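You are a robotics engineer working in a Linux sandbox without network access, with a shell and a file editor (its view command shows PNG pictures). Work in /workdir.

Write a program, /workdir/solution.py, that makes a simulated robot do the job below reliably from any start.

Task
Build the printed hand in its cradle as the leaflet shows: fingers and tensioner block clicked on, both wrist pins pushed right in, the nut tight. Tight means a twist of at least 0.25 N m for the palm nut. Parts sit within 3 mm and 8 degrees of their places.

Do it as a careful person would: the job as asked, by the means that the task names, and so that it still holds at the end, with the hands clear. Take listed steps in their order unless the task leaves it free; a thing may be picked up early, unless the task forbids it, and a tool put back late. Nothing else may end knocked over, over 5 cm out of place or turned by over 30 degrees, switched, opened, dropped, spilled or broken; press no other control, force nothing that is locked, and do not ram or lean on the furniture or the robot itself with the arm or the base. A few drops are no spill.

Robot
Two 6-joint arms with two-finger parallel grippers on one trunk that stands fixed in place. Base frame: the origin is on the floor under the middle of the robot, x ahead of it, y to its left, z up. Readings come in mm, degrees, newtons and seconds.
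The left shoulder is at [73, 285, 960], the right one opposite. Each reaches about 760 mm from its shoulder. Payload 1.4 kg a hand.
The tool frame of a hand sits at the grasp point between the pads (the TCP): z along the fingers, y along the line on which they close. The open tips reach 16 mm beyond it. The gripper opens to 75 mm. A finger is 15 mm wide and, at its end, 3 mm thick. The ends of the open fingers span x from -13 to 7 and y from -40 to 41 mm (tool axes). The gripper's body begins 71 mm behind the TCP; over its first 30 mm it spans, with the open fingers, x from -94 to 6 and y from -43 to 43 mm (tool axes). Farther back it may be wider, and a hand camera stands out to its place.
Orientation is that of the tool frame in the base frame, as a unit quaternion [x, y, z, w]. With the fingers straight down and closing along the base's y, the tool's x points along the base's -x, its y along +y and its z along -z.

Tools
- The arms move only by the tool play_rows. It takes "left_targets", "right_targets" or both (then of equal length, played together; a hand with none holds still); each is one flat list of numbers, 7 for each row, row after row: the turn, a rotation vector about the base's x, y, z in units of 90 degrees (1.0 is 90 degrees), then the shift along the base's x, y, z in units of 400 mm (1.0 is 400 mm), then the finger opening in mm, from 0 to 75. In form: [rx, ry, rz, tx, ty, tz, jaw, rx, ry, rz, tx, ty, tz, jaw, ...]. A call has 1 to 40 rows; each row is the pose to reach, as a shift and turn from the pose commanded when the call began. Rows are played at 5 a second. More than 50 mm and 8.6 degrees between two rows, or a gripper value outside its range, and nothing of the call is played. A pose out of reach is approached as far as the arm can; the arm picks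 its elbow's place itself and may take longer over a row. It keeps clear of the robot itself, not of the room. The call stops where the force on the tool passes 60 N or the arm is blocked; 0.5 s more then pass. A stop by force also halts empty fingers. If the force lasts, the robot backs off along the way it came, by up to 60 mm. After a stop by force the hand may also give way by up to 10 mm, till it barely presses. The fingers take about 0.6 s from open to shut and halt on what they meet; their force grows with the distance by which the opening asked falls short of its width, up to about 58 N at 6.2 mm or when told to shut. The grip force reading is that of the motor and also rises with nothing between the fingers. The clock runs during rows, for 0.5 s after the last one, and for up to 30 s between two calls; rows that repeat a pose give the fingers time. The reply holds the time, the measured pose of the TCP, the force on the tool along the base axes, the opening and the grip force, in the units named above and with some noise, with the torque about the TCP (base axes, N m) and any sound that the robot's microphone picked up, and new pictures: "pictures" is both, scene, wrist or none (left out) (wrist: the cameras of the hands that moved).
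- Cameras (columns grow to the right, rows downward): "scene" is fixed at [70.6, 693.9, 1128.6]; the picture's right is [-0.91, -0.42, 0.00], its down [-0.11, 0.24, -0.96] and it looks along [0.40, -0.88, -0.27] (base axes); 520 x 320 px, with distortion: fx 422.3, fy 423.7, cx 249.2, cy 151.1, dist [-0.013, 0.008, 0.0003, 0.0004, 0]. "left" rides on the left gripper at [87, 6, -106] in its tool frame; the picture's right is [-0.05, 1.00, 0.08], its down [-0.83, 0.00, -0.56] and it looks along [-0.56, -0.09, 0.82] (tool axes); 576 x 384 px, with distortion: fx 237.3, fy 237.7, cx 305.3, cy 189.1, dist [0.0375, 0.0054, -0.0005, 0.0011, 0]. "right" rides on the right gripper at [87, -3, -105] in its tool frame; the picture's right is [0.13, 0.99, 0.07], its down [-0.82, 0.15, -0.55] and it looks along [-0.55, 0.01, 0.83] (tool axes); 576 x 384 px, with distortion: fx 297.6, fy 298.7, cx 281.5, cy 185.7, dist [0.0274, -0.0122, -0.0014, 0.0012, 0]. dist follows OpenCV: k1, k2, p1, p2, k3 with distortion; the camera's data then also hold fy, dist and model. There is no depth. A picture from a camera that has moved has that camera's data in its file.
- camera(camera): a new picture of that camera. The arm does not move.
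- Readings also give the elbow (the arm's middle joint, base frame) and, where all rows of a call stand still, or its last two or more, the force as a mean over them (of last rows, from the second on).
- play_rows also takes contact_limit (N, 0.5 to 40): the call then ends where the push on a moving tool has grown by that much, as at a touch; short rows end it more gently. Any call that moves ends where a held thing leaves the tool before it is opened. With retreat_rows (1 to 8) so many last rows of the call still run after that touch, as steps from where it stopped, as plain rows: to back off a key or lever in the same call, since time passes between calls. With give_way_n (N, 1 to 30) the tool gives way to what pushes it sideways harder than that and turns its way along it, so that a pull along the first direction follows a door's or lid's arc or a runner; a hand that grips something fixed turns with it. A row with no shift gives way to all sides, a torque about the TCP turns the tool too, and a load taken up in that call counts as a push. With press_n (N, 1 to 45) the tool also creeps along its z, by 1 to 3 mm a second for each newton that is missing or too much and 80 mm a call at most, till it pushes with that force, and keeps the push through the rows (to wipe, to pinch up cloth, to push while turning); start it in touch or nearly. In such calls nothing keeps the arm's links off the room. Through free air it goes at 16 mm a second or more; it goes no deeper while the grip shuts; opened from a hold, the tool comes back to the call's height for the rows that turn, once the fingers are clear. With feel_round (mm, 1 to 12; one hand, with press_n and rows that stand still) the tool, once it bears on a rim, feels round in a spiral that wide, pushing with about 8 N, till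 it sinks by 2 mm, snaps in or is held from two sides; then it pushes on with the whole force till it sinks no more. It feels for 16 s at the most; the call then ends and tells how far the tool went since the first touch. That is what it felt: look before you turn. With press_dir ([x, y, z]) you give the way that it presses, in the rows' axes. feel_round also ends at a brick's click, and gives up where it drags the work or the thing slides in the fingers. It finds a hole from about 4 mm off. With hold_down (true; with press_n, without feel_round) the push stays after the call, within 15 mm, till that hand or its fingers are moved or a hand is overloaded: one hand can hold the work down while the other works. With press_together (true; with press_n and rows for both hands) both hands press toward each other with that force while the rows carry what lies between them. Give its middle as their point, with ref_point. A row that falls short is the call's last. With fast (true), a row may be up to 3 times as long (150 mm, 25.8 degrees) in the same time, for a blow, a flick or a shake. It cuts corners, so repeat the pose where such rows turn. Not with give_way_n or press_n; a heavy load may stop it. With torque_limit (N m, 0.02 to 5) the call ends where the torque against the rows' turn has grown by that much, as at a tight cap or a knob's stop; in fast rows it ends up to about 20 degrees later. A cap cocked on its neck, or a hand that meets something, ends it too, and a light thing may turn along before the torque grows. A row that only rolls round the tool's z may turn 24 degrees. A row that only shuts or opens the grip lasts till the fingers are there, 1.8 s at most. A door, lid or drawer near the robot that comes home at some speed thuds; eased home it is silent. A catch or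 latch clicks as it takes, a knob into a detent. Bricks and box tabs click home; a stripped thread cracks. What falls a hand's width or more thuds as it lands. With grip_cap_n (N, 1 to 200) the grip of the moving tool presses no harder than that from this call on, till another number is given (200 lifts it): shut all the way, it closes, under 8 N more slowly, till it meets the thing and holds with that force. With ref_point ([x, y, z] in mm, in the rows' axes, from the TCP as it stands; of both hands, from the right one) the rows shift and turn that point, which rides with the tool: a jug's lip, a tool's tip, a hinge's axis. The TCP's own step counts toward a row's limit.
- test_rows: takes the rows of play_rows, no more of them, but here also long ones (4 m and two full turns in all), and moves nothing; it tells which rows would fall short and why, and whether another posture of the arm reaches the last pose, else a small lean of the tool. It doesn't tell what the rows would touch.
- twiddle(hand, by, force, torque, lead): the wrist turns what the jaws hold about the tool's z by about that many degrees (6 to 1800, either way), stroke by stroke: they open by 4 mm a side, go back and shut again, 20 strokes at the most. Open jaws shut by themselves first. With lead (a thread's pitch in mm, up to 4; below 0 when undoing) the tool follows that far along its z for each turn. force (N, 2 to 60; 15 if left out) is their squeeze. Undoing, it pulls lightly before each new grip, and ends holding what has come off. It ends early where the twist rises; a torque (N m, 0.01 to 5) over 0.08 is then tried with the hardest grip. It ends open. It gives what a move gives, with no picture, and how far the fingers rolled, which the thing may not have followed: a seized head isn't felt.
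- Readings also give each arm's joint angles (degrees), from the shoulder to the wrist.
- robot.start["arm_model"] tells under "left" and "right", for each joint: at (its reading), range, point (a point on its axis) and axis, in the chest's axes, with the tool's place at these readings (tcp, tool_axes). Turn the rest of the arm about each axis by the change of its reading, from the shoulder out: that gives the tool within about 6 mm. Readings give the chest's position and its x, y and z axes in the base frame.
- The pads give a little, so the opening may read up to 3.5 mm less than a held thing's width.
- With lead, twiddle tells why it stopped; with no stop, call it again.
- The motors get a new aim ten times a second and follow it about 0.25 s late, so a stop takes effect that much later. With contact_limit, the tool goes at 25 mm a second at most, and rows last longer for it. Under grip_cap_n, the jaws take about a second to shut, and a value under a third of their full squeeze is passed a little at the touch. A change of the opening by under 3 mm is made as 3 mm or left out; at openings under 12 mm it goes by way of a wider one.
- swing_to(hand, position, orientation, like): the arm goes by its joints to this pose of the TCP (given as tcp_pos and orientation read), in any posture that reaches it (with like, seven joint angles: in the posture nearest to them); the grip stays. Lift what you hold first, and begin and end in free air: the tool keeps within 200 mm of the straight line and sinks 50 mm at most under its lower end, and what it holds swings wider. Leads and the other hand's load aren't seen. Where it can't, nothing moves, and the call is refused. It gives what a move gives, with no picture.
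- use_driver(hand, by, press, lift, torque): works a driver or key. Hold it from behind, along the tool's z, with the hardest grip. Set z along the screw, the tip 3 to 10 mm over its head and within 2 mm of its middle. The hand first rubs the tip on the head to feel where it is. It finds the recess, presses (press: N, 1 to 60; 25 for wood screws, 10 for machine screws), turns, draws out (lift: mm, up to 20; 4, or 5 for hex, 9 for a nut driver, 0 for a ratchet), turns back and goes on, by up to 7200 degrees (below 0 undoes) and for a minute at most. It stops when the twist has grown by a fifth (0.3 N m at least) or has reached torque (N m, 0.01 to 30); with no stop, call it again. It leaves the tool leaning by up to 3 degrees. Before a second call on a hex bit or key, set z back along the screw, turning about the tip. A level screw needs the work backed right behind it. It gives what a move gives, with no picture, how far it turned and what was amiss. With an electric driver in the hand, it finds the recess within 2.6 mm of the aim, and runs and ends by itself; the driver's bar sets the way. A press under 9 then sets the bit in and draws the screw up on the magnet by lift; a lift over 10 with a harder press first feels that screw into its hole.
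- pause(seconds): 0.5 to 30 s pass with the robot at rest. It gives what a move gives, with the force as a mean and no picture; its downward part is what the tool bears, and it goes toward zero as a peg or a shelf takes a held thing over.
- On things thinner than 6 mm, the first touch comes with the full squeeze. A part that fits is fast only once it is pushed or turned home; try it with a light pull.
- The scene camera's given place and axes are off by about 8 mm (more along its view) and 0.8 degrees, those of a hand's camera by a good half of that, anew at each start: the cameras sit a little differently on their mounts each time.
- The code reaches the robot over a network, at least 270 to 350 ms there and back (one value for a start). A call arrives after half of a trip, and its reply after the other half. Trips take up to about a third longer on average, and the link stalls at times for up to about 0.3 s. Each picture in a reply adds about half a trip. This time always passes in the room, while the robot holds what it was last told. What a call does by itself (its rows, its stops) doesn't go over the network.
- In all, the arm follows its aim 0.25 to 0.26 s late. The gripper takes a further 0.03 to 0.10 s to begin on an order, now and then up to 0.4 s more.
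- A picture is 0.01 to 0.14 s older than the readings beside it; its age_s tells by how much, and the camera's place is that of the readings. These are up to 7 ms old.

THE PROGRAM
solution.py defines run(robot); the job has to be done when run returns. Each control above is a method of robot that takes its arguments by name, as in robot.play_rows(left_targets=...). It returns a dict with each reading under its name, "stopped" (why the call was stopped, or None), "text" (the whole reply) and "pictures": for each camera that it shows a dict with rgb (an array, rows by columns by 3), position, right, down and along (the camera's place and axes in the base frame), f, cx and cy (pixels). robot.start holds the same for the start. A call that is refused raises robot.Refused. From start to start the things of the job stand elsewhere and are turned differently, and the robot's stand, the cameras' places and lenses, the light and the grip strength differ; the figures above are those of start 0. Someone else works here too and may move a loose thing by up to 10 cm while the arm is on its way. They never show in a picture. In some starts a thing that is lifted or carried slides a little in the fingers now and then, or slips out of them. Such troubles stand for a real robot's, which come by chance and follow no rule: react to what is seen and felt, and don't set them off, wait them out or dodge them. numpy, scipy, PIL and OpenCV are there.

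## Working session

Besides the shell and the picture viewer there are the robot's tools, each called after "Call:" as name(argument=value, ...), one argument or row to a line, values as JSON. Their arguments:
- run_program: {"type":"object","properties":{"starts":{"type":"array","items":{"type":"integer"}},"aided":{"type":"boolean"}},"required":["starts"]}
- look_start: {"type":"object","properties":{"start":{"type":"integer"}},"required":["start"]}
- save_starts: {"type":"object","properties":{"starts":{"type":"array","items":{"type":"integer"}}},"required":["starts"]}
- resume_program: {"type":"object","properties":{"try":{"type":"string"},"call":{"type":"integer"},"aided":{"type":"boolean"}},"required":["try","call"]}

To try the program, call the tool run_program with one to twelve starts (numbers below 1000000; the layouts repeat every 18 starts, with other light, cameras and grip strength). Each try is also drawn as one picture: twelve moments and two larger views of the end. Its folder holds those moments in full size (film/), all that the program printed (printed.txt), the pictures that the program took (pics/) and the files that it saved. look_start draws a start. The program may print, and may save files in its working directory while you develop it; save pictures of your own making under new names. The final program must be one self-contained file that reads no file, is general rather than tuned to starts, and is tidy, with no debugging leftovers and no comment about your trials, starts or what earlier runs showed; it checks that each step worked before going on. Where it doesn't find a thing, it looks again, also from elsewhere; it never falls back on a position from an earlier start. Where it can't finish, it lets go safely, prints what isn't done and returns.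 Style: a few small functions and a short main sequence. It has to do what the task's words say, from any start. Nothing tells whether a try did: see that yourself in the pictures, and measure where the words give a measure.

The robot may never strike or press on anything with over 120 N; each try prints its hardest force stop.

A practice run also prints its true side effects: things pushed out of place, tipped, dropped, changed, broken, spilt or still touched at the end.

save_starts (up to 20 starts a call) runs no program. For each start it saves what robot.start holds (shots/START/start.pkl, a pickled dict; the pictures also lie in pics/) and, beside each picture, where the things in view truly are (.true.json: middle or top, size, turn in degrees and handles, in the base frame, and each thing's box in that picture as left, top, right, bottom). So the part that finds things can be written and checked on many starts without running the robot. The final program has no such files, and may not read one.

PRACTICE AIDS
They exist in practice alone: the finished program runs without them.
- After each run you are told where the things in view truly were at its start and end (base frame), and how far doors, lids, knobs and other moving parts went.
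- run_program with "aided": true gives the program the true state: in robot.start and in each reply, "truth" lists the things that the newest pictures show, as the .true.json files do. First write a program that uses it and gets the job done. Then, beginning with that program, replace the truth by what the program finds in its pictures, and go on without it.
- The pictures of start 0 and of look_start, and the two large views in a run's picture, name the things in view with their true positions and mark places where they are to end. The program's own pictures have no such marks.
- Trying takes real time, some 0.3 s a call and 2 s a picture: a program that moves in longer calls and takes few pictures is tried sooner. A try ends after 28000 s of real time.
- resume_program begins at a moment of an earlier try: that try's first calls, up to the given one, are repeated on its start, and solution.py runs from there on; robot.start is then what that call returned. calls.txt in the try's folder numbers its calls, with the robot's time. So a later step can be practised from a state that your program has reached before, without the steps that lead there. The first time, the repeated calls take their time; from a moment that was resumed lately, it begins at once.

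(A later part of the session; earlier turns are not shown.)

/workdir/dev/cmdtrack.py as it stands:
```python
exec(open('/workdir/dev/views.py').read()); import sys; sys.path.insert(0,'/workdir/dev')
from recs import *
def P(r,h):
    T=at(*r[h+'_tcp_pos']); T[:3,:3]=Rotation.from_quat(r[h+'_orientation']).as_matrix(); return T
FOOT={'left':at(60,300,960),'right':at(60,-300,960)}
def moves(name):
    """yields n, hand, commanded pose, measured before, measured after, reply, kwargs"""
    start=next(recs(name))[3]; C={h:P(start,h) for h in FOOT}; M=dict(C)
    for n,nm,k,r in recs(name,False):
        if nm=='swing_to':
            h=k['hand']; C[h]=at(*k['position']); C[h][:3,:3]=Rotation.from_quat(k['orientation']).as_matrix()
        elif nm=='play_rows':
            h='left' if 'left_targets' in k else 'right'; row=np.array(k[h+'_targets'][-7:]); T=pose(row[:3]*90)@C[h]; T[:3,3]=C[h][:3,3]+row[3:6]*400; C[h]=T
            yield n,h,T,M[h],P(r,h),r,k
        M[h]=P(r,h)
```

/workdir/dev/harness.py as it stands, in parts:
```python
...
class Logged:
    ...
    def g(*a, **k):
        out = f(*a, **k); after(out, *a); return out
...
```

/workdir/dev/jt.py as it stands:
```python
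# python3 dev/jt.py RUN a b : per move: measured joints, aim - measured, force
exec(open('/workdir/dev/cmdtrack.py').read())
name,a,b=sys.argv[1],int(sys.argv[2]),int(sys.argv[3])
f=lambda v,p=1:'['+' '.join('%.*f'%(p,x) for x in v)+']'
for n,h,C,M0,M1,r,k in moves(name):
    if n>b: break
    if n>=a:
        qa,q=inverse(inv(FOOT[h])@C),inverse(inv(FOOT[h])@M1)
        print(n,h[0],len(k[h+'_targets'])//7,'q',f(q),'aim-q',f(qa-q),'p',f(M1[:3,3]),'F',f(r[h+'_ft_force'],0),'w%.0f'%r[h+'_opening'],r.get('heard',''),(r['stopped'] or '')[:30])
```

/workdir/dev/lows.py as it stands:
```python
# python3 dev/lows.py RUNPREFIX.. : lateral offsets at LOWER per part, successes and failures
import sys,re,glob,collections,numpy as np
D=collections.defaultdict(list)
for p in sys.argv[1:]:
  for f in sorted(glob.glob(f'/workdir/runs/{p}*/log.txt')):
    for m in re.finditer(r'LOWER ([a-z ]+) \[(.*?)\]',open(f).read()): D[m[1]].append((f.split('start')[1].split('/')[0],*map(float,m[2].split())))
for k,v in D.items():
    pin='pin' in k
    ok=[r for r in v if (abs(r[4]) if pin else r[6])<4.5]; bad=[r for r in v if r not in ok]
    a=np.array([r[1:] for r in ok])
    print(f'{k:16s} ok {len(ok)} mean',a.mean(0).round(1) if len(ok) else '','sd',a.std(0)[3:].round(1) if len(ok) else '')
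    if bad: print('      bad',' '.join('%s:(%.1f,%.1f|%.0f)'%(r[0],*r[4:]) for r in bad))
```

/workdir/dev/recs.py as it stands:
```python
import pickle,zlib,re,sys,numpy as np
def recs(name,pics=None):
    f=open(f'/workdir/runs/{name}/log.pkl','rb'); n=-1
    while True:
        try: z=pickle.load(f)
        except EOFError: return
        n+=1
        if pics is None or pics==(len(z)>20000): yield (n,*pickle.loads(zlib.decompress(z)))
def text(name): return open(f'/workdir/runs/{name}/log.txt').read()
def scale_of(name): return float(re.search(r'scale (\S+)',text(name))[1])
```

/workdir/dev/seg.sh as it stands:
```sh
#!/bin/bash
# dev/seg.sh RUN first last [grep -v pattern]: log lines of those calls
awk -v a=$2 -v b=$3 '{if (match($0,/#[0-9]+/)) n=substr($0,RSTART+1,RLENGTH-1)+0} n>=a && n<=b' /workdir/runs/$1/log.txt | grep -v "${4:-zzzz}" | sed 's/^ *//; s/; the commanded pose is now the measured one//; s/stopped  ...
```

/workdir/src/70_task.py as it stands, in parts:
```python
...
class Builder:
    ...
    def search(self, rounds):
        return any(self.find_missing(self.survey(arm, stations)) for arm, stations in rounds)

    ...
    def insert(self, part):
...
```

View /workdir/v/a.png

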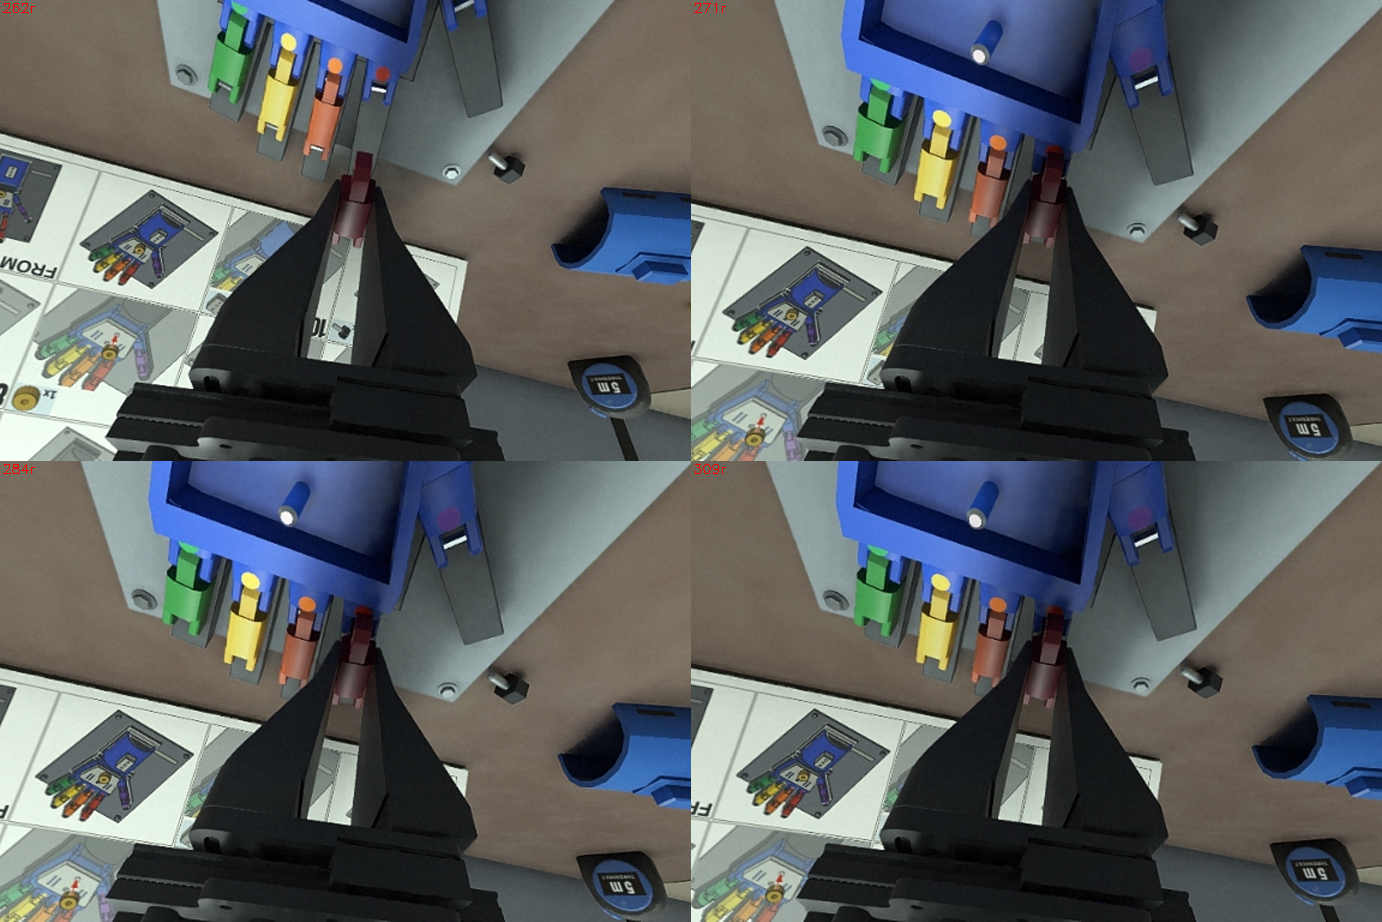

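```bash
cd /workdir; dev/seg.sh 021_start39 1547 1640 "stops so\|confirm" | cut -c1-130; python3 dev/jt.py 021_start39 1578 1612
```

```text
#1547 FAST nut True real=2688
#1547 t=159 PLAN cuff at [628 13 734 -30 1] left cost 12 w 13 lean 42  relay [465 -75 734 -45 0]
#1560 hold w=12.1 e=0.85 c=0.88 lat 0.9 ray 0.4 rot 0.1 [0.1 0.0 0.1 -0.1 0.1 0.2] | true [-1.1 1.3 -3.0] -120 1
#1562 hold w=12.1 e=0.86 c=0.83 lat 0.1 ray 0.2 rot 0.1 [-0.0 -0.0 0.1 -0.1 0.1 0.2] | true [0.5 0.6 -0.2] -135 1
#1568 t=165 PLAN cuff at [465 -75 734 -45 0] right cost 5 w 13 lean 6  
#1585 hold w=12.1 e=0.77 c=0.79 lat 1.1 ray -0.7 rot 0.9 [-0.4 -0.8 0.4 -0.7 -0.6 0.7] | true [1.0 -0.8 -1.3] -135 0
#1587 hold w=12.1 e=0.71 c=0.77 lat 0.6 ray -0.9 rot 1.6 [-1.7 -0.8 0.3 -0.7 -1.7 0.5] | true [1.6 0.6 -0.6] -95 1
#1591 hold w=12.1 e=0.78 c=0.82 lat 0.5 ray 0.5 rot 1.3 [-0.9 -0.8 0.4 -0.6 -1.0 0.7] | true [0.6 0.3 0.1] -94 2
#1601 hold w=12.1 e=0.81 c=0.86 lat 0.8 ray 0.2 rot 0.9 [-1.0 -0.5 0.4 -0.6 -1.0 0.7] | true [0.7 1.0 -0.1] -94 2
#1601 LOWER cuff [0.1 0.9 -0.5 -2.8 0.4 6.7] base [0.1 -0.1 -0.0 1.4 -0.5 0.1]
#1603 hold w=12.1 e=0.80 c=0.80 lat 0.4 ray -0.4 rot 0.9 [-0.9 0.3 0.5 -0.7 -0.7 0.5] | true [0.7 0.3 -0.3] -94 2
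#1607 hold w=12.1 e=0.79 c=0.83 lat 0.3 ray 1.0 rot 0.4 [-1.1 0.4 0.4 -0.7 -0.7 0.8] | true [1.3 0.5 -0.4] -94 0
#1612 hold w=12.1 e=0.80 c=0.84 lat 0.1 ray 0.1 rot 0.5 [-0.9 0.3 0.4 -0.7 -0.6 0.8] | true [1.3 0.1 -0.1] -94 1
#1612 LOWER cuff [-0.1 1.1 -0.1 -8.7 0.3 9.8] base [0.1 -0.1 -0.4 1.6 -0.4 0.2]
#1614 hold w=12.1 e=0.81 c=0.81 lat 0.2 ray -0.4 rot 0.0 [-0.8 0.3 0.4 -0.7 -0.8 0.6] | true [1.4 0.6 0.3] -94 1
#1616 hold w=12.1 e=0.80 c=0.85 lat 0.2 ray 0.6 rot 0.2 [-0.9 0.3 0.4 -0.7 -0.8 0.8] | true [1.4 0.2 0.2] -95 0
#1620 hold w=12.1 e=0.78 c=0.84 lat 0.5 ray 0.1 rot 1.6 [-0.6 0.1 0.4 -0.7 -0.6 0.8] | true [1.4 0.4 0.2] -94 2
#1620 LOWER cuff [-0.7 -1.0 -0.7 2.6 0.9 21.0] base [0.0 0.1 -0.1 1.8 0.6 0.2]
#1622 hold w=12.1 e=0.75 c=0.80 lat 1.0 ray -1.1 rot 1.2 [-1.3 -0.7 0.3 -0.6 -1.5 0.4] | true [0.8 0.5 -0.6] -94 2
#1624 hold w=12.1 e=0.77 c=0.81 lat 0.1 ray -0.6 rot 0.1 [-1.3 -0.6 0.3 -0.5 -1.6 0.3] | true [1.0 0.4 0.0] -94 2
#1634 hold w=12.1 e=0.77 c=0.80 lat 0.7 ray -0.2 rot 0.7 [-1.3 -0.8 0.3 -0.5 -1.4 0.3] | true [1.3 1.1 -0.5] -94 1
#1634 LOWER cuff [-0.1 -0.5 0.0 0.6 -2.7 23.1] base [0.1 -0.3 -0.1 1.3 0.4 0.2]
#1636 hold w=12.1 e=0.78 c=0.79 lat 0.6 ray -0.2 rot 0.9 [-0.7 -1.3 0.4 -0.3 -0.7 0.2] | true [1.4 0.5 -1.2] -94 1
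#1640 hold w=12.1 e=0.78 c=0.79 lat 0.1 ray 0.0 rot 0.4 [-0.8 -1.4 0.4 -0.2 -0.8 0.2] | true [1.7 0.2 -0.6] -94 0
1578 r 2 q [25.5 54.0 50.9 75.3 3.2 67.4] aim-q [0.2 -0.9 0.2 -0.0 -0.2 0.2] p [461.7 -73.7 808.5] F [6 1 -2] w25  
1580 r 1 q [26.0 54.3 50.3 75.7 4.0 67.5] aim-q [0.1 0.8 -0.2 0.1 0.3 0.1] p [460.7 -72.1 807.5] F [3 1 1] w25  
1581 r 1 q [25.8 54.6 51.0 75.3 4.0 67.4] aim-q [0.0 0.7 -0.2 0.2 0.4 0.1] p [459.5 -75.0 803.1] F [2 2 0] w25  
1582 r 2 q [25.9 56.0 51.5 73.3 3.9 67.4] aim-q [0.1 0.6 0.6 -0.6 0.5 0.1] p [460.5 -73.4 789.4] F [1 0 1] w25  
1583 r 3 q [25.9 56.0 51.4 73.3 4.2 67.4] aim-q [-0.0 0.6 0.7 -0.7 0.2 0.0] p [460.7 -73.5 789.3] F [-1 1 1] w12  
1584 r 5 q [25.9 53.0 45.9 82.2 4.2 67.4] aim-q [0.1 -1.2 -0.6 0.3 0.5 0.1] p [460.0 -74.3 837.5] F [-1 -0 -1] w12  
1586 r 16 q [-10.0 -1.0 114.6 62.8 -0.0 -8.6] aim-q [-0.0 -0.5 0.4 -0.2 -0.7 -0.4] p [273.8 -344.2 880.4] F [4 -0 -0] w12  
1588 r 5 q [-9.1 5.7 121.1 51.1 0.1 -8.7] aim-q [0.5 0.5 0.2 -0.3 0.7 0.8] p [269.8 -340.8 830.1] F [-2 -0 1] w12  
1589 r 1 q [-8.8 4.7 121.2 50.7 1.2 -6.7] aim-q [0.2 -0.3 -0.5 0.0 0.2 0.1] p [272.6 -341.4 833.0] F [-0 -0 -2] w12  
1590 r 1 q [-9.1 5.9 120.5 51.4 0.6 -8.4] aim-q [-0.0 0.4 -0.5 0.1 -0.1 -0.3] p [271.9 -342.1 831.2] F [-4 2 -0] w12  
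1592 r 1 q [-10.2 6.1 120.6 50.6 -0.1 -9.3] aim-q [-0.2 0.7 -0.0 -0.2 -0.3 -0.5] p [273.6 -345.2 829.7] F [-0 0 0] w12  
1593 r 1 q [-10.0 6.3 120.6 50.7 0.0 -9.5] aim-q [-0.3 0.6 0.2 0.1 -0.5 -0.5] p [272.9 -345.2 829.2] F [-0 0 1] w12  
1594 r 1 q [-10.4 6.8 121.3 49.8 -0.4 -9.6] aim-q [0.0 0.6 0.2 -0.2 -0.3 -0.3] p [270.2 -344.8 824.6] F [-0 0 1] w12  
1595 r 1 q [-10.1 7.6 121.7 48.8 -0.3 -9.6] aim-q [-0.1 0.5 0.3 -0.3 -0.1 -0.1] p [270.3 -343.9 820.4] F [-1 -0 1] w12  
1596 r 1 q [-10.1 8.5 121.9 47.9 -0.3 -9.5] aim-q [-0.1 0.2 0.5 -0.4 -0.1 -0.1] p [270.2 -344.0 816.1] F [0 -2 1] w12  
1597 r 1 q [-10.1 8.9 122.2 47.2 -0.2 -9.6] aim-q [-0.0 0.4 0.6 -0.7 -0.2 -0.0] p [270.1 -344.5 813.4] F [-1 -0 2] w12  
1598 r 1 q [-10.1 8.9 122.2 47.1 -0.2 -9.5] aim-q [-0.1 1.1 1.0 -1.8 -0.2 -0.0] p [270.1 -344.4 813.3] F [-1 -1 6] w12  
1599 r 1 q [-10.1 9.0 122.2 47.1 -0.2 -9.5] aim-q [-0.1 1.8 1.3 -2.8 -0.2 -0.0] p [270.2 -344.4 813.2] F [-1 -1 10] w12  
1600 r 4 q [-10.1 9.3 122.2 46.8 -0.2 -9.7] aim-q [-0.1 2.0 1.9 -3.0 -0.4 0.1] p [270.9 -344.6 812.1] F [2 -1 14] w12  
1602 r 5 q [-10.1 6.0 120.3 51.7 0.0 -9.7] aim-q [-0.1 -0.6 -0.3 0.3 -0.4 -0.3] p [271.2 -345.0 831.5] F [1 -0 -2] w12  
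1604 r 1 q [-10.3 4.1 121.6 50.2 -0.4 -10.3] aim-q [-0.2 -0.4 0.5 -0.4 -0.6 -0.4] p [272.9 -345.6 833.4] F [-0 1 0] w12  
1605 r 1 q [-10.4 5.1 121.9 49.8 -0.9 -10.3] aim-q [-0.1 0.6 0.2 -0.1 -0.2 -0.3] p [270.5 -344.0 828.8] F [1 1 2] w12  
1606 r 1 q [-10.4 4.5 121.8 50.0 -0.7 -10.3] aim-q [-0.0 -0.6 -0.6 0.2 0.2 -0.3] p [271.6 -344.8 831.2] F [-1 1 -3] w12  
1608 r 1 q [-10.1 5.2 121.8 49.7 -0.1 -10.4] aim-q [0.0 0.6 0.1 -0.2 0.4 0.3] p [271.5 -345.4 828.7] F [-1 -1 2] w12  
1609 r 1 q [-10.2 5.3 121.8 49.6 -0.1 -10.2] aim-q [-0.0 1.0 0.9 -1.2 0.5 0.6] p [271.5 -345.4 828.4] F [0 -0 7] w12  
1610 r 1 q [-10.4 5.1 121.9 49.5 -0.2 -10.2] aim-q [0.2 1.7 1.3 -2.2 0.5 0.7] p [271.3 -346.1 828.4] F [-2 -0 10] w12  
1611 r 4 q [-10.2 7.1 123.8 46.8 -0.1 -9.7] aim-q [0.0 0.3 -0.0 0.1 0.2 0.2] p [265.2 -344.2 815.1] F [-2 -0 0] w12  
```

```bash
cd /workdir; for s in 38 39 45 51; do echo == $s $(grep STOCK runs/021_start$s/log.txt | cut -c1-50); grep "TAP\|RESULT.*pin\|RESULT cuff\|RESULT tens" runs/021_start$s/log.txt | sed 's/ wrist pin//; s/^ *//' | cut -c1-200; done
```

```text
== 38 STOCK scale 0.878 level 748.3 [343 -350 765 -3 0]
#1560 RESULT cuff e=0.67 c=0.85 lat 2.0 ray -1.5 rot 0.7 [-0.3 0.2 0.2 0.7 -1.1 0.1] | true [0.7 0.8 2.4] -94 0
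#1590 RESULT first e=0.53 c=0.49 lat 2.0 ray -1.1 rot 2.1 [-0.0 -0.0 0.4 0.1 0.0 -0.0] | true [0.0 -0.2 0.8] -96 95
#1620 RESULT second e=0.52 c=0.49 lat 1.2 ray -1.2 rot 2.5 [-0.0 -0.0 0.6 -0.4 -0.1 0.0] | true [0.7 1.3 0.3] -108 95
#1633 TAP first True e=0.39 c=0.79 lat 0.2 ray 0.8 rot 1.8 [0.6 -0.6 -2.2 -1.5 -0.1 -0.7] cuff [0.0 -0.0 0.9 0.8 -0.3 0.1] palm [0.1 -0.1 -0.5 0.7 0.5 0.5] | true [-0.1 1.1 0.5] -41 95
#1643 TAP second True e=0.44 c=0.87 lat 0.1 ray 0.9 rot 4.7 [-0.6 -4.7 -2.3 -1.3 0.1 -1.0] cuff [-0.4 0.0 0.1 0.6 -0.6 0.2] palm [0.2 -0.3 -0.2 0.7 -0.3 0.5] | true [0.4 0.1 0.8] -159 96
#1679 RESULT tensioner block e=0.80 c=0.60 lat 2.0 ray -2.0 rot 1.8 [-0.1 0.3 -0.5 -0.0 0.5 0.0] 
#1688 TAP first False e=0.31 c=0.86 lat 0.3 ray 3.2 rot 1.7 [-0.3 -1.6 -0.7 -0.7 -2.2 -2.9] cuff [0.0 -0.2 0.6 1.0 -0.3 0.1] palm [-0.0 -0.1 -0.4 0.7 0.4 0.5] | true [-0.9 1.4 0.3] -20 95
#1697 TAP first True e=0.28 c=0.86 lat 1.7 ray 1.4 rot 1.3 [0.3 -0.4 -1.2 -1.3 -1.1 -1.4] cuff [0.0 -0.1 0.7 0.7 -0.2 0.1] palm [0.0 -0.2 -0.5 0.6 0.3 0.4] | true [-0.1 -0.2 0.4] -20 94
#1707 TAP second True e=0.48 c=0.89 lat 0.3 ray 2.5 rot 3.3 [0.2 -3.0 2.6 -1.6 1.2 -2.1] cuff [-0.4 -0.1 0.2 0.6 -0.7 0.2] palm [0.1 -0.3 -0.3 0.9 -0.4 0.4] | true [-0.1 -0.2 0.7] -159 96
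== 39 STOCK scale 0.876 level 733.5 [344 -352 750 -4 0]
#1726 RESULT cuff e=0.71 c=0.90 lat 1.9 ray -1.1 rot 0.9 [-0.4 -0.4 0.1 0.7 0.2 0.1] | true [0.2 0.3 1.4] -94 0
#1764 RESULT first e=0.50 c=0.47 lat 2.6 ray 1.9 rot 2.4 [0.0 0.0 0.5 -0.5 0.2 -0.0] | true [0.4 -0.1 -0.4] 130 95
#1794 RESULT second e=0.42 c=0.52 lat 0.5 ray 2.6 rot 0.8 [-0.0 -0.0 0.2 -0.4 -0.2 0.0] | true [0.4 1.0 -0.4] 21 96
#1803 TAP first True e=0.36 c=0.93 lat 0.2 ray 1.9 rot 3.5 [3.2 -0.8 -2.1 -1.3 -1.2 -1.7] cuff [0.2 -0.1 1.2 0.7 -0.8 0.1] palm [-0.2 -0.2 -0.9 1.1 0.3 0.5] | true [-0.6 1.3 -0.5] 159 95
#1813 TAP second False e=0.22 c=0.98 lat 7.6 ray -1.5 rot 2.6 [0.0 -2.6 -0.4 -7.4 -2.1 -1.1] cuff [0.1 -0.3 -0.5 0.4 -0.1 0.1] palm [-0.4 -0.2 0.4 1.0 0.2 0.5] | true [0.5 5.4 -1.5] 38 103
#1822 TAP second False e=0.30 c=0.98 lat 8.0 ray -1.3 rot 2.1 [0.4 -1.2 -1.6 -7.9 -1.9 -0.9] cuff [-0.2 -0.2 -1.0 0.8 0.5 0.1] palm [0.0 -0.4 0.7 0.9 -0.2 0.4] | true [0.3 6.7 -1.2] 36 103
#2008 RESULT tensioner block e=0.79 c=0.32 lat 3.3 ray -1.8 rot 1.2 [-0.0 0.2 -0.0 0.0 0.2 0.0] 
#2017 TAP first False e=0.24 c=0.86 lat 7.9 ray -2.4 rot 3.2 [0.7 -1.1 -3.0 -8.2 -0.9 0.8] cuff [-0.0 -0.1 1.1 0.8 -0.7 0.1] palm [-0.2 -0.3 -0.1 1.1 0.9 0.5] | true [1.2 -4.3 -1.3] 151 99
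#2026 TAP first False e=0.16 c=0.94 lat 9.6 ray -2.3 rot 1.3 [-0.6 -0.6 0.9 -5.0 -6.6 5.5] cuff [0.0 -0.2 1.4 1.0 -1.0 0.0] palm [-0.2 -0.2 -0.2 1.1 0.9 0.5] | true [0.9 -2.3 -0.4] 158 97
#2036 TAP second False e=0.02 c=0.52 lat 7.0 ray -0.5 rot 2.9 [-0.1 0.7 2.9 5.3 2.7 3.6] cuff [-0.3 0.2 1.3 0.8 -0.5 0.2] palm [-0.2 -0.3 -0.1 0.9 0.1 0.2] | true [-1.9 -67.7 0.4] 158 97
#2045 TAP second False e=0.19 c=0.76 lat 5.0 ray 1.9 rot 1.0 [-0.1 0.6 0.8 3.3 -2.7 -3.2] cuff [-0.5 0.3 1.1 0.7 -0.5 0.3] palm [-0.1 -0.4 0.0 0.9 0.0 0.3] | true [-1.8 -67.6 0.5] 158 97
== 45 STOCK scale 0.875 level 748.0 [471 -335 765 -1 0]
#1064 RESULT cuff e=0.72 c=0.95 lat 2.7 ray -0.4 rot 1.1 [-0.0 -0.3 -0.1 1.1 -0.4 0.1] | true [-1.5 0.3 1.6] -92 0
#1099 RESULT first e=0.51 c=0.51 lat 2.7 ray -0.1 rot 2.2 [0.1 -0.0 -0.2 -0.5 -0.2 0.0] | true [-0.9 0.3 -0.3] -56 95
#1158 RESULT second e=0.56 c=0.54 lat 1.6 ray -1.9 rot 0.8 [-0.0 -0.0 0.3 -0.5 0.1 0.0] | true [-0.4 2.4 -0.7] -89 95
#1167 TAP first False e=0.39 c=0.97 lat 0.8 ray 2.9 rot 2.3 [0.9 -1.9 -1.1 -2.7 -1.8 -3.0] cuff [0.0 -0.1 0.9 0.7 -0.8 0.2] palm [0.0 -0.2 -0.4 1.0 0.9 0.5] | true [-2.2 0.9 -1.3] -24 97
#1176 TAP first True e=0.33 c=0.97 lat 0.2 ray 1.3 rot 0.8 [-0.3 -0.4 -0.9 -2.7 -1.0 -1.2] cuff [0.0 -0.0 1.3 0.8 -0.9 0.1] palm [0.0 -0.2 -0.4 1.1 0.9 0.5] | true [-1.4 1.3 -0.3] -20 96
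#1187 TAP second False e=0.37 c=0.99 lat 1.9 ray 3.1 rot 3.3 [0.6 -3.4 -0.0 -6.4 0.0 -2.1] cuff [-0.4 -0.1 -0.4 0.3 0.3 0.2] palm [0.2 -0.2 0.4 0.9 -0.2 0.5] | true [1.4 0.5 -1.1] -141 103
#1195 TAP second False e=0.42 c=0.98 lat 2.2 ray 3.2 rot 2.9 [-0.5 -2.9 -0.7 -6.5 0.1 -2.3] cuff [-0.4 -0.1 -0.5 0.6 0.3 0.2] palm [0.2 -0.3 0.4 0.7 -0.3 0.6] | true [1.2 1.0 -1.3] -141 103
#1234 RESULT tensioner block e=0.82 c=0.39 lat 2.5 ray -2.1 rot 1.9 [0.2 -0.4 0.2 -0.1 -0.4 0.0] 
#1245 TAP first False e=-0.01 c=0.40 lat 8.1 ray 0.8 rot 0.9 [0.5 0.5 -0.5 6.0 -3.5 4.2] cuff [-0.0 -0.1 -0.0 1.5 -0.3 0.2] palm [0.1 -0.3 0.0 0.9 0.5 0.4] 
#1254 TAP first False e=0.02 c=0.33 lat 8.6 ray 1.6 rot 1.4 [-0.4 -0.4 1.3 6.7 -4.2 3.8] cuff [-0.1 -0.1 -0.2 1.1 -0.1 0.2] palm [0.1 -0.3 0.3 1.0 0.3 0.4] 
#1263 TAP second False e=0.13 c=0.72 lat 5.4 ray 0.7 rot 2.0 [-0.4 0.2 1.9 2.0 -4.0 -3.3] cuff [-0.3 -0.1 0.0 1.0 -0.0 0.1] palm [0.2 -0.2 0.3 1.1 -0.4 0.4] | true [-4.0 60.8 -17.4] 51 90
#1272 TAP second False e=0.09 c=0.72 lat 3.7 ray 0.3 rot 1.9 [0.3 0.6 1.8 2.0 -2.7 -1.8] cuff [-0.3 -0.0 -0.0 1.0 0.0 0.1] palm [0.2 -0.3 0.4 1.1 -0.2 0.4] | true [-3.9 60.6 -17.3] 51 90
== 51 STOCK scale 0.998 level 736.2 [359 -293 756 -1 0]
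#2212 RESULT cuff e=0.75 c=0.89 lat 2.4 ray -0.2 rot 1.0 [-0.1 -0.2 -0.3 1.0 -0.3 0.1] | true [-0.9 -0.4 1.2] -92 0
#2274 RESULT first e=0.45 c=0.53 lat 0.4 ray -1.6 rot 1.6 [0.0 -0.0 -0.5 -1.5 -0.5 0.0] | true [-0.4 -0.7 -1.1] -22 96
#2328 RESULT second e=0.57 c=0.57 lat 1.1 ray -0.0 rot 4.8 [-0.1 -0.0 0.5 -1.3 0.6 0.0] | true [-0.7 -0.1 -1.1] -146 96
#2338 TAP first True e=0.34 c=0.90 lat 0.4 ray 2.0 rot 2.4 [1.5 -1.9 -0.1 -1.4 -0.9 -1.7] cuff [0.2 -0.0 0.3 0.7 0.1 0.1] palm [-0.0 -0.1 -0.4 0.2 0.4 0.4] | true [0.1 0.1 -0.9] -22 96
#2347 TAP second False e=0.41 c=0.94 lat 0.1 ray 3.5 rot 1.9 [0.9 -1.5 1.0 -1.3 2.1 -2.9] cuff [-0.3 -0.1 0.0 0.8 -0.2 0.2] palm [0.2 -0.3 -0.0 0.8 -0.5 0.6] | true [-1.1 -1.9 -0.9] -159 96
#2356 TAP second True e=0.43 c=0.93 lat 1.0 ray 2.7 rot 3.1 [2.0 -2.3 0.5 -1.5 1.7 -2.4] cuff [-0.5 -0.0 -0.1 0.8 -0.4 0.2] palm [0.4 -0.4 -0.0 0.9 -0.6 0.5] | true [-1.1 -0.7 -0.8] -158 96
#2399 RESULT tensioner block e=0.81 c=0.60 lat 1.8 ray -1.0 rot 1.5 [0.0 0.3 -0.5 0.1 -0.1 0.0] 
#2408 TAP first False e=0.33 c=0.89 lat 0.4 ray 3.4 rot 2.7 [-1.3 -1.8 -2.4 -2.0 -1.8 -2.8] cuff [0.2 -0.0 0.5 0.2 -0.6 0.1] palm [-0.1 -0.2 -0.5 0.6 0.7 0.5] | true [-0.1 0.3 -0.9] -25 96
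#2417 TAP first False e=0.33 c=0.89 lat 0.6 ray 3.3 rot 2.9 [-0.8 1.3 -3.4 -1.9 -1.8 -2.6] cuff [0.2 -0.1 0.4 0.4 -0.5 0.1] palm [-0.0 -0.1 -0.4 0.6 0.7 0.5] | true [-0.2 0.8 -1.1] -24 96
#2427 TAP second True e=0.40 c=0.93 lat 1.2 ray 2.1 rot 3.1 [1.3 -2.7 -1.5 0.1 1.3 -1.7] cuff [-0.4 -0.1 0.2 0.3 -1.0 0.3] palm [0.3 -0.3 -0.1 1.2 0.0 0.6] | true [-1.0 -1.6 -1.0] -162 94
```

```bash
cd /workdir && cat > dev/pins.py <<'E'
# python3 dev/pins.py RUN a b : truth of pins/cuff/palm per picture, in the cradle's frame
import sys; sys.path.insert(0,'/workdir/dev')
from recs import *
name,a,b=sys.argv[1],int(sys.argv[2]),int(sys.argv[3]); g=np.array(re.search(r'level \S+ \[(\S+) (\S+) (\S+) (\S+)',text(name)).groups(),float); c=g[:3]; e=np.exp(-1j*np.radians(g[3]))
for n,nm,kw,r in recs(name,True):
    if n>b: break
    if n<a: continue
    out=[]
    for t in r.get('truth',[]):
        w=t['name'].split()[-1]; d=t['centre']-c; z=(d[0]+1j*d[1])*e
        if w in ('pin','cuff','palm') and np.linalg.norm(d)<130: out.append((w,z.imag,'%s %.0f %.1f %.0f/%s'%(w,z.real,z.imag,d[2],t.get('tilt') if w=='pin' else '%.0f,%s'%(t['yaw'],t.get('tilt')))))
    print(n,' | '.join(o[2] for o in sorted(out)))
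E
python3 dev/pins.py 021_start45 1060 1246; python3 - <<'E'
import sys; sys.path.insert(0,'/workdir/dev')
from recs import *
for n,nm,kw,r in recs('021_start45',True):
    if n==1158:
        for t in r['truth']:
            if 'pin' in t['name']: print(t)
E
```

```text
1064 cuff -62 0.9 26/-92,0 | palm 22 10.4 19/-92,0
1067 cuff -62 0.9 26/-92,0 | palm 22 10.4 19/-92,0
1071 cuff -62 0.9 26/-92,0 | palm 22 10.4 19/-92,0
1078 cuff -62 0.9 26/-92,0 | palm 22 10.4 19/-92,0
1080 cuff -62 0.9 26/-92,0 | palm 22 10.4 19/-92,0 | pin -21 -49.4 60/91
1083 cuff -62 0.9 26/-92,0 | palm 22 10.4 19/-92,0 | pin -22 -53.4 15/90
1094 cuff -62 1.9 26/-90,0 | palm 22 10.4 19/-92,0 | pin -21 -31.4 14/90
1099 cuff -62 1.9 26/-90,0 | palm 22 10.4 19/-92,0 | pin -21 -31.4 14/95
1102 cuff -62 1.9 26/-90,0 | palm 22 10.4 19/-92,0 | pin -21 -31.4 14/95
1105 cuff -62 1.9 26/-90,0 | palm 22 10.4 19/-92,0 | pin -21 -31.4 14/95
1111 cuff -62 1.9 26/-90,0 | palm 22 10.4 19/-92,0 | pin -21 -31.4 14/95
1113 cuff -62 1.9 26/-90,0 | palm 22 10.4 19/-92,0 | pin -21 -31.4 14/95
1126 cuff -62 1.9 26/-90,0 | palm 22 10.4 19/-92,0 | pin -21 -31.4 14/95
1129 cuff -62 1.9 26/-90,0 | palm 22 10.4 19/-92,0 | pin -21 -31.4 14/95
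1135 cuff -62 1.9 26/-90,0 | palm 22 10.4 19/-92,0 | pin -21 -31.4 14/95
1139 cuff -62 1.9 26/-90,0 | palm 22 10.4 19/-92,0 | pin -21 -31.4 14/95 | pin -23 55.6 59/91
1141 cuff -62 1.9 26/-90,0 | palm 22 10.4 19/-92,0 | pin -21 -31.4 14/95 | pin -23 54.6 15/91
1153 cuff -62 0.9 26/-91,0 | palm 22 10.4 19/-91,0 | pin -22 -36.4 14/96 | pin -22 34.6 15/89
1158 cuff -62 0.9 26/-91,0 | palm 22 10.4 19/-92,0 | pin -22 -37.4 13/103 | pin -22 35.6 14/95
1160 cuff -62 0.9 26/-91,0 | palm 22 10.4 19/-92,0 | pin -22 -37.4 13/103 | pin -22 35.6 14/95
1163 cuff -62 0.9 26/-91,0 | palm 22 10.4 19/-92,0 | pin -22 -37.4 13/103 | pin -22 35.6 14/95
1167 cuff -62 1.9 26/-90,0 | palm 22 11.4 19/-91,0 | pin -21 -33.4 13/97 | pin -23 39.6 13/103
1169 cuff -62 1.9 26/-90,0 | palm 22 11.4 19/-91,0 | pin -21 -33.4 13/97 | pin -23 39.6 13/103
1172 cuff -62 1.9 26/-90,0 | palm 22 11.4 19/-91,0 | pin -21 -33.4 13/97 | pin -23 39.6 13/103
1176 cuff -62 1.9 26/-90,0 | palm 22 11.4 19/-91,0 | pin -20 -32.4 14/96 | pin -23 40.6 13/103
1178 cuff -62 1.9 26/-90,0 | palm 22 11.4 19/-91,0 | pin -20 -32.4 14/96 | pin -23 40.6 13/103
1183 cuff -62 1.9 26/-90,0 | palm 22 11.4 19/-91,0 | pin -20 -32.4 14/96 | pin -23 40.6 13/103
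1187 cuff -62 0.9 26/-91,0 | palm 22 10.4 19/-91,0 | pin -22 -38.4 13/103 | pin -22 38.6 13/103
1189 cuff -62 0.9 26/-91,0 | palm 22 10.4 19/-91,0 | pin -22 -38.4 13/103 | pin -22 38.6 13/103
1191 cuff -62 0.9 26/-91,0 | palm 22 10.4 19/-91,0 | pin -22 -38.4 13/103 | pin -22 38.6 13/103
1195 cuff -62 0.9 26/-92,0 | palm 22 10.4 19/-91,0 | pin -22 -38.4 12/103 | pin -22 38.6 13/103
1197 cuff -62 0.9 26/-92,0 | palm 22 10.4 19/-91,0 | pin -22 -38.4 12/103 | pin -22 38.6 13/103
1200 cuff -62 0.9 26/-92,0 | palm 22 10.4 19/-91,0 | pin -22 -38.4 12/103 | pin -22 38.6 13/103
1211 cuff -62 0.9 26/-92,0 | palm 22 10.4 19/-91,0 | pin -22 -38.4 12/103 | pin -22 38.6 13/103
1213 cuff -62 0.9 26/-92,0 | palm 22 10.4 19/-91,0 | pin -22 -38.4 12/103 | pin -22 38.6 13/103
1217 cuff -59 1.0 26/-91,0 | palm 22 10.4 19/-91,0 | pin -19 -39.3 12/103 | pin -20 40.7 12/104
1228 cuff -60 1.0 26/-91,0 | palm 22 10.4 19/-91,0 | pin -20 -39.4 12/103 | pin -20 40.7 12/105
1234 cuff -61 0.9 26/-91,0 | palm 22 10.4 19/-91,0 | pin -69 -100.2 -9/90 | pin -25 93.6 -3/90
1236 cuff -61 0.9 26/-91,0 | palm 22 10.4 19/-91,0 | pin -69 -100.2 -9/90 | pin -25 93.6 -3/90
1241 cuff -61 0.9 26/-91,0 | palm 22 10.4 19/-91,0 | pin -69 -100.2 -9/90 | pin -25 93.6 -3/90
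1245 cuff -61 0.9 26/-91,0 | palm 22 10.4 19/-91,0 | pin -69 -100.2 -9/90 | pin -25 93.6 -3/90
{'name': 'wrist pin', 'centre': [448.0, -372.0, 778.0], 'size': [15.0, 17.0, 25.0], 'yaw': -42.0, 'tilt': 103, 'foot_top_z': [766.0, 790.0]}
{'name': 'wrist pin', 'centre': [450.0, -299.0, 779.0], 'size': [15.0, 17.0, 25.0], 'yaw': -89.0, 'tilt': 95, 'foot_top_z': [770.0, 787.0]}
```

```bash
cd /workdir && python3 dev/pics.py 021_start45 1158-1200 -c 4 -s 1.2 --crop 130 40 430 260
```

```text
15 (1056, 1440, 3)
```

View /workdir/v/a.png

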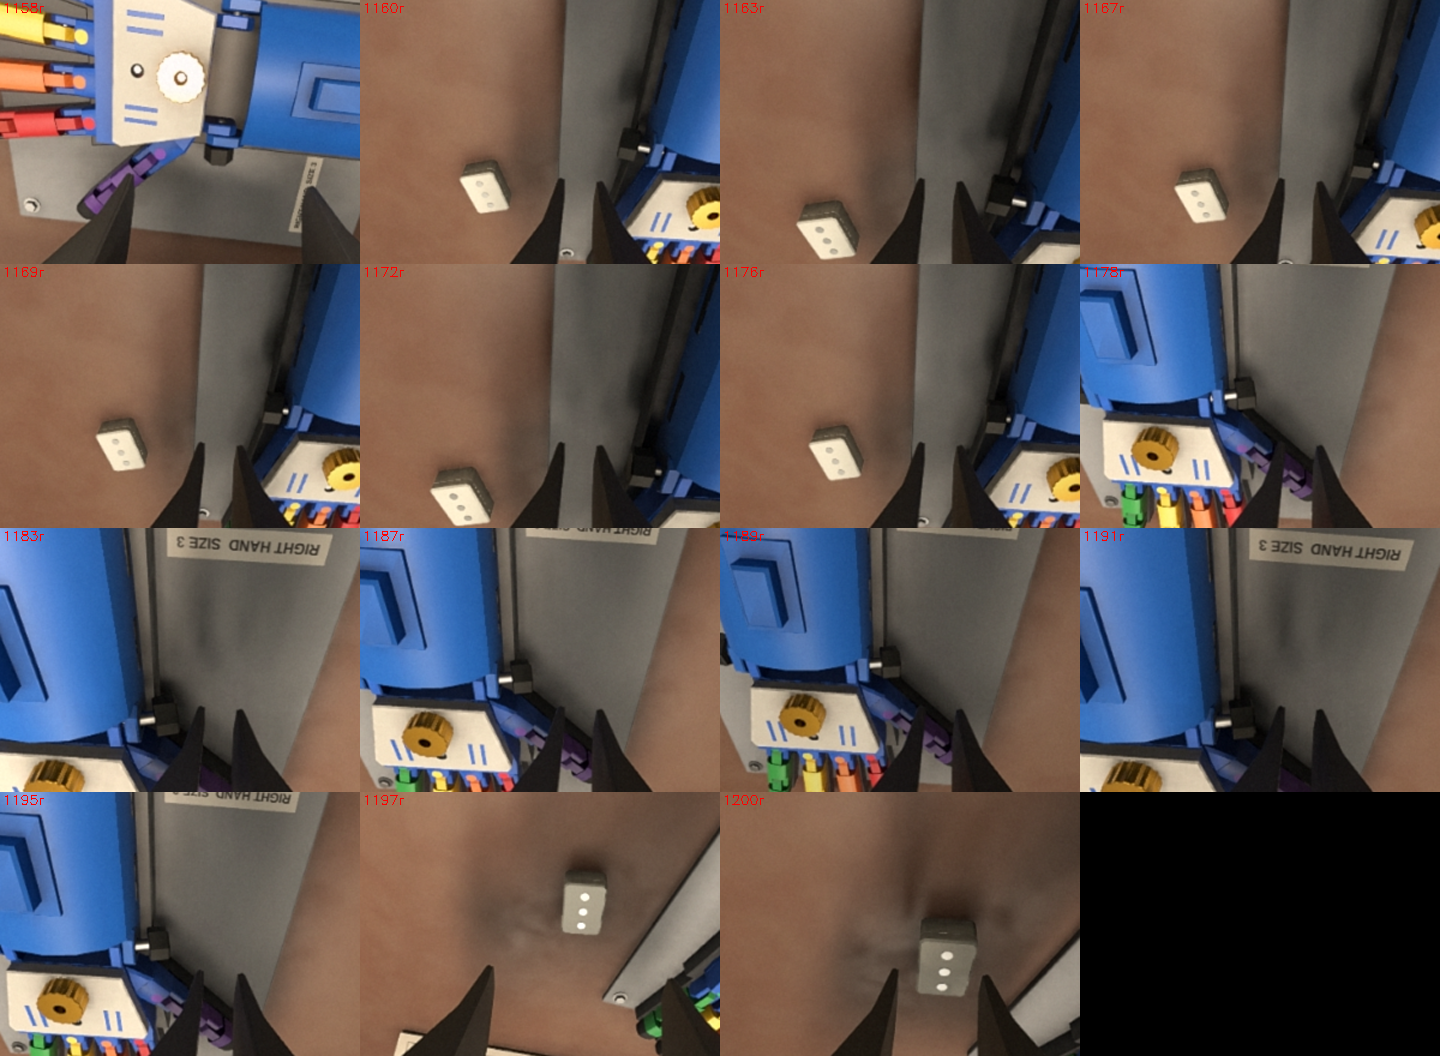

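```bash
cd /workdir; u(){ python3 dev/pins.py $1 $2 $3 | awk '{k=$0; sub(/^[0-9]+ /,"",k); if (k!=p) print; p=k}' | sed 's/,0 / /g'; }; u 021_start38 1585 1707; echo; u 021_start39 1758 2045; echo; u 021_start51 2268 2427
```

```text
1585 cuff -62 0.7 25/-93 | palm 23 9.2 18/-95 | pin -22 -33.2 15/90
1590 cuff -62 0.7 25/-93 | palm 23 9.2 18/-94 | pin -22 -33.2 13/95
1596 cuff -62 0.7 25/-93 | palm 23 9.2 18/-94,0
1603 cuff -62 0.7 25/-93 | palm 23 9.2 18/-94 | pin -22 51.9 55/89
1606 cuff -62 0.7 25/-93 | palm 23 9.2 18/-94 | pin -21 54.0 14/89
1615 cuff -62 -0.2 25/-94 | palm 23 8.2 18/-94 | pin -22 -35.2 13/96 | pin -22 31.9 14/89
1620 cuff -62 -0.2 25/-94 | palm 23 8.2 18/-94 | pin -22 -35.2 13/95 | pin -21 33.0 13/95
1633 cuff -62 0.7 25/-93 | palm 23 9.2 18/-94 | pin -21 -33.2 13/95 | pin -21 37.0 13/97
1643 cuff -62 -0.2 25/-94 | palm 23 8.2 18/-94 | pin -22 -36.2 13/97 | pin -21 33.0 13/96
1646 cuff -62 -0.2 25/-94 | palm 23 8.2 18/-94 | pin -21 33.0 13/96
1655 cuff -62 -0.2 25/-94 | palm 23 8.2 18/-94 | pin -22 -36.2 13/97 | pin -21 33.0 13/96
1671 cuff -62 -0.2 25/-93 | palm 23 8.2 18/-94 | pin -22 -36.2 13/97 | pin -22 32.9 13/96
1679 cuff -62 -0.2 25/-94 | palm 23 8.2 18/-94 | pin -22 -37.2 13/97 | pin -22 33.9 13/96
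1688 cuff -62 0.7 25/-93 | palm 23 8.2 18/-94 | pin -21 -33.2 13/95 | pin -22 34.9 13/96
1697 cuff -62 0.7 25/-93 | palm 23 8.2 18/-94 | pin -21 -33.2 13/94 | pin -22 34.9 13/96
1707 cuff -62 -0.2 25/-94 | palm 23 9.2 18/-94 | pin -22 -37.2 13/97 | pin -21 33.0 13/96

1759 cuff -61 -0.3 25/-93 | palm 23 10.7 18/-94 | pin -20 -32.5 14/90
1764 cuff -61 -0.3 25/-93 | palm 23 10.7 18/-94 | pin -20 -32.5 13/95
1777 cuff -61 -0.3 25/-93 | palm 23 10.7 18/-94 | pin -20 -32.5 13/95 | pin -23 54.5 56/90
1780 cuff -61 -0.3 25/-93 | palm 23 10.7 18/-94 | pin -20 -32.5 13/95 | pin -23 53.5 13/90
1789 cuff -61 -1.3 25/-94 | palm 22 10.6 18/-93 | pin -22 -36.6 13/99 | pin -21 32.6 14/90
1794 cuff -61 -1.3 25/-94 | palm 23 9.7 18/-95 | pin -21 -36.5 13/97 | pin -21 33.6 13/96
1803 cuff -61 0.7 25/-93 | palm 23 9.7 18/-95 | pin -21 -32.5 13/95 | pin -22 39.6 12/103
1813 cuff -61 -1.3 25/-94 | palm 22 9.6 18/-93 | pin -21 -37.6 13/97 | pin -21 37.6 12/103
1822 cuff -61 -0.3 25/-94 | palm 22 9.6 18/-93 | pin -21 -37.6 13/98 | pin -21 38.6 12/103
1825 cuff -61 -0.3 25/-94 | palm 22 9.6 18/-93 | pin -21 -37.6 13/98
1838 cuff -61 -0.3 25/-94 | palm 22 9.6 18/-93 | pin -21 -37.6 13/98 | pin -21 38.6 12/103
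1857 cuff -59 -1.1 25/-94 | palm 22 9.6 18/-93 | pin -19 -38.4 13/95 | pin -20 38.7 12/103
1859 cuff -59 -1.1 25/-94 | palm 22 9.6 18/-93 | pin -18 -38.4 13/95 | pin -19 38.8 12/103
1875 cuff -59 -1.1 25/-94 | palm 23 9.7 18/-93 | pin -17 -38.3 13/95 | pin -19 39.8 11/104
1877 cuff -58 -1.1 25/-94 | palm 23 9.7 18/-93 | pin -17 -38.3 13/95 | pin -19 39.8 11/104
1886 cuff -58 -1.1 25/-94 | palm 23 9.7 18/-93 | pin -17 -38.3 13/95 | pin -32 100.0 -4/90
1888 cuff -58 -1.1 25/-94 | palm 23 9.7 18/-93 | pin -17 -38.3 13/94 | pin -32 100.0 -4/90
1902 cuff -58 -1.1 25/-95 | palm 23 9.7 18/-93 | pin -17 -38.3 13/93 | pin -32 100.0 -4/90
1904 cuff -58 -0.1 25/-95 | palm 23 9.7 18/-94 | pin -17 -38.3 13/93 | pin -32 100.0 -4/90
1920 cuff -58 -0.1 25/-95 | palm 23 9.7 18/-94 | pin -16 -38.2 13/93 | pin -32 100.0 -4/90
1922 cuff -58 -0.1 25/-95 | palm 23 9.7 18/-94 | pin -17 -38.3 13/92 | pin -32 100.0 -4/90
1934 cuff -58 -0.1 25/-95 | palm 23 9.7 18/-94 | pin -16 -38.2 13/92 | pin -32 100.0 -4/90
1939 cuff -58 -0.1 25/-95 | palm 23 9.7 18/-94 | pin -17 -38.3 13/92
1962 cuff -58 -0.1 25/-95 | palm 23 9.7 18/-94 | pin -17 -38.3 13/92 | pin -32 100.0 -4/90
1977 cuff -58 -0.1 25/-95 | palm 23 9.7 18/-94 | pin -17 -38.3 13/93 | pin -32 100.0 -4/90
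2003 cuff -59 -0.1 25/-95 | palm 23 9.7 18/-94 | pin -18 -38.4 12/98 | pin -32 100.0 -4/90
2008 cuff -60 -0.2 25/-95 | palm 23 9.7 18/-94 | pin -19 -40.4 12/103 | pin -32 100.0 -4/90
2017 cuff -60 -0.2 25/-92 | palm 23 10.7 18/-94 | pin -19 -36.4 12/99 | pin -32 100.0 -4/90
2026 cuff -60 -0.2 25/-92 | palm 23 10.7 18/-94 | pin -19 -34.4 13/97 | pin -32 100.0 -4/90

2269 cuff -70 -0.2 27/-90 | palm 26 10.5 19/-92 | pin -24 -37.4 15/89
2274 cuff -71 -0.2 27/-90 | palm 26 10.5 19/-92 | pin -24 -39.4 13/96
2311 cuff -71 -0.2 27/-90 | palm 26 10.5 19/-92 | pin -24 -39.4 13/96 | pin -25 60.6 58/88
2314 cuff -71 -0.2 27/-90 | palm 26 10.5 19/-92 | pin -24 -39.4 13/96 | pin -24 59.6 14/88
2323 cuff -71 -2.2 27/-91 | palm 25 10.4 19/-91 | pin -24 -42.4 13/97 | pin -26 36.6 15/88
2328 cuff -71 -1.2 27/-91 | palm 25 10.4 19/-91 | pin -24 -42.4 13/97 | pin -25 37.6 13/96
2338 cuff -71 -0.2 27/-91 | palm 25 10.4 19/-91 | pin -24 -38.4 13/96 | pin -26 39.6 13/96
2347 cuff -71 -1.2 27/-91 | palm 25 10.4 19/-91 | pin -25 -41.4 13/97 | pin -25 36.6 13/96
2392 cuff -71 -1.2 27/-91 | palm 25 10.4 19/-91 | pin -24 -42.4 13/97 | pin -25 37.6 13/96
2399 cuff -71 -1.2 27/-91 | palm 25 10.4 19/-91 | pin -24 -43.4 13/98 | pin -25 38.6 13/96
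2408 cuff -71 -0.2 27/-90 | palm 26 10.5 19/-91 | pin -24 -39.4 13/96 | pin -26 41.6 13/98
2417 cuff -71 -0.2 27/-90 | palm 26 10.5 19/-91 | pin -24 -38.4 13/96 | pin -26 42.6 13/98
2427 cuff -71 -2.2 27/-91 | palm 26 10.5 19/-91 | pin -25 -46.4 12/103 | pin -25 36.6 13/94
```

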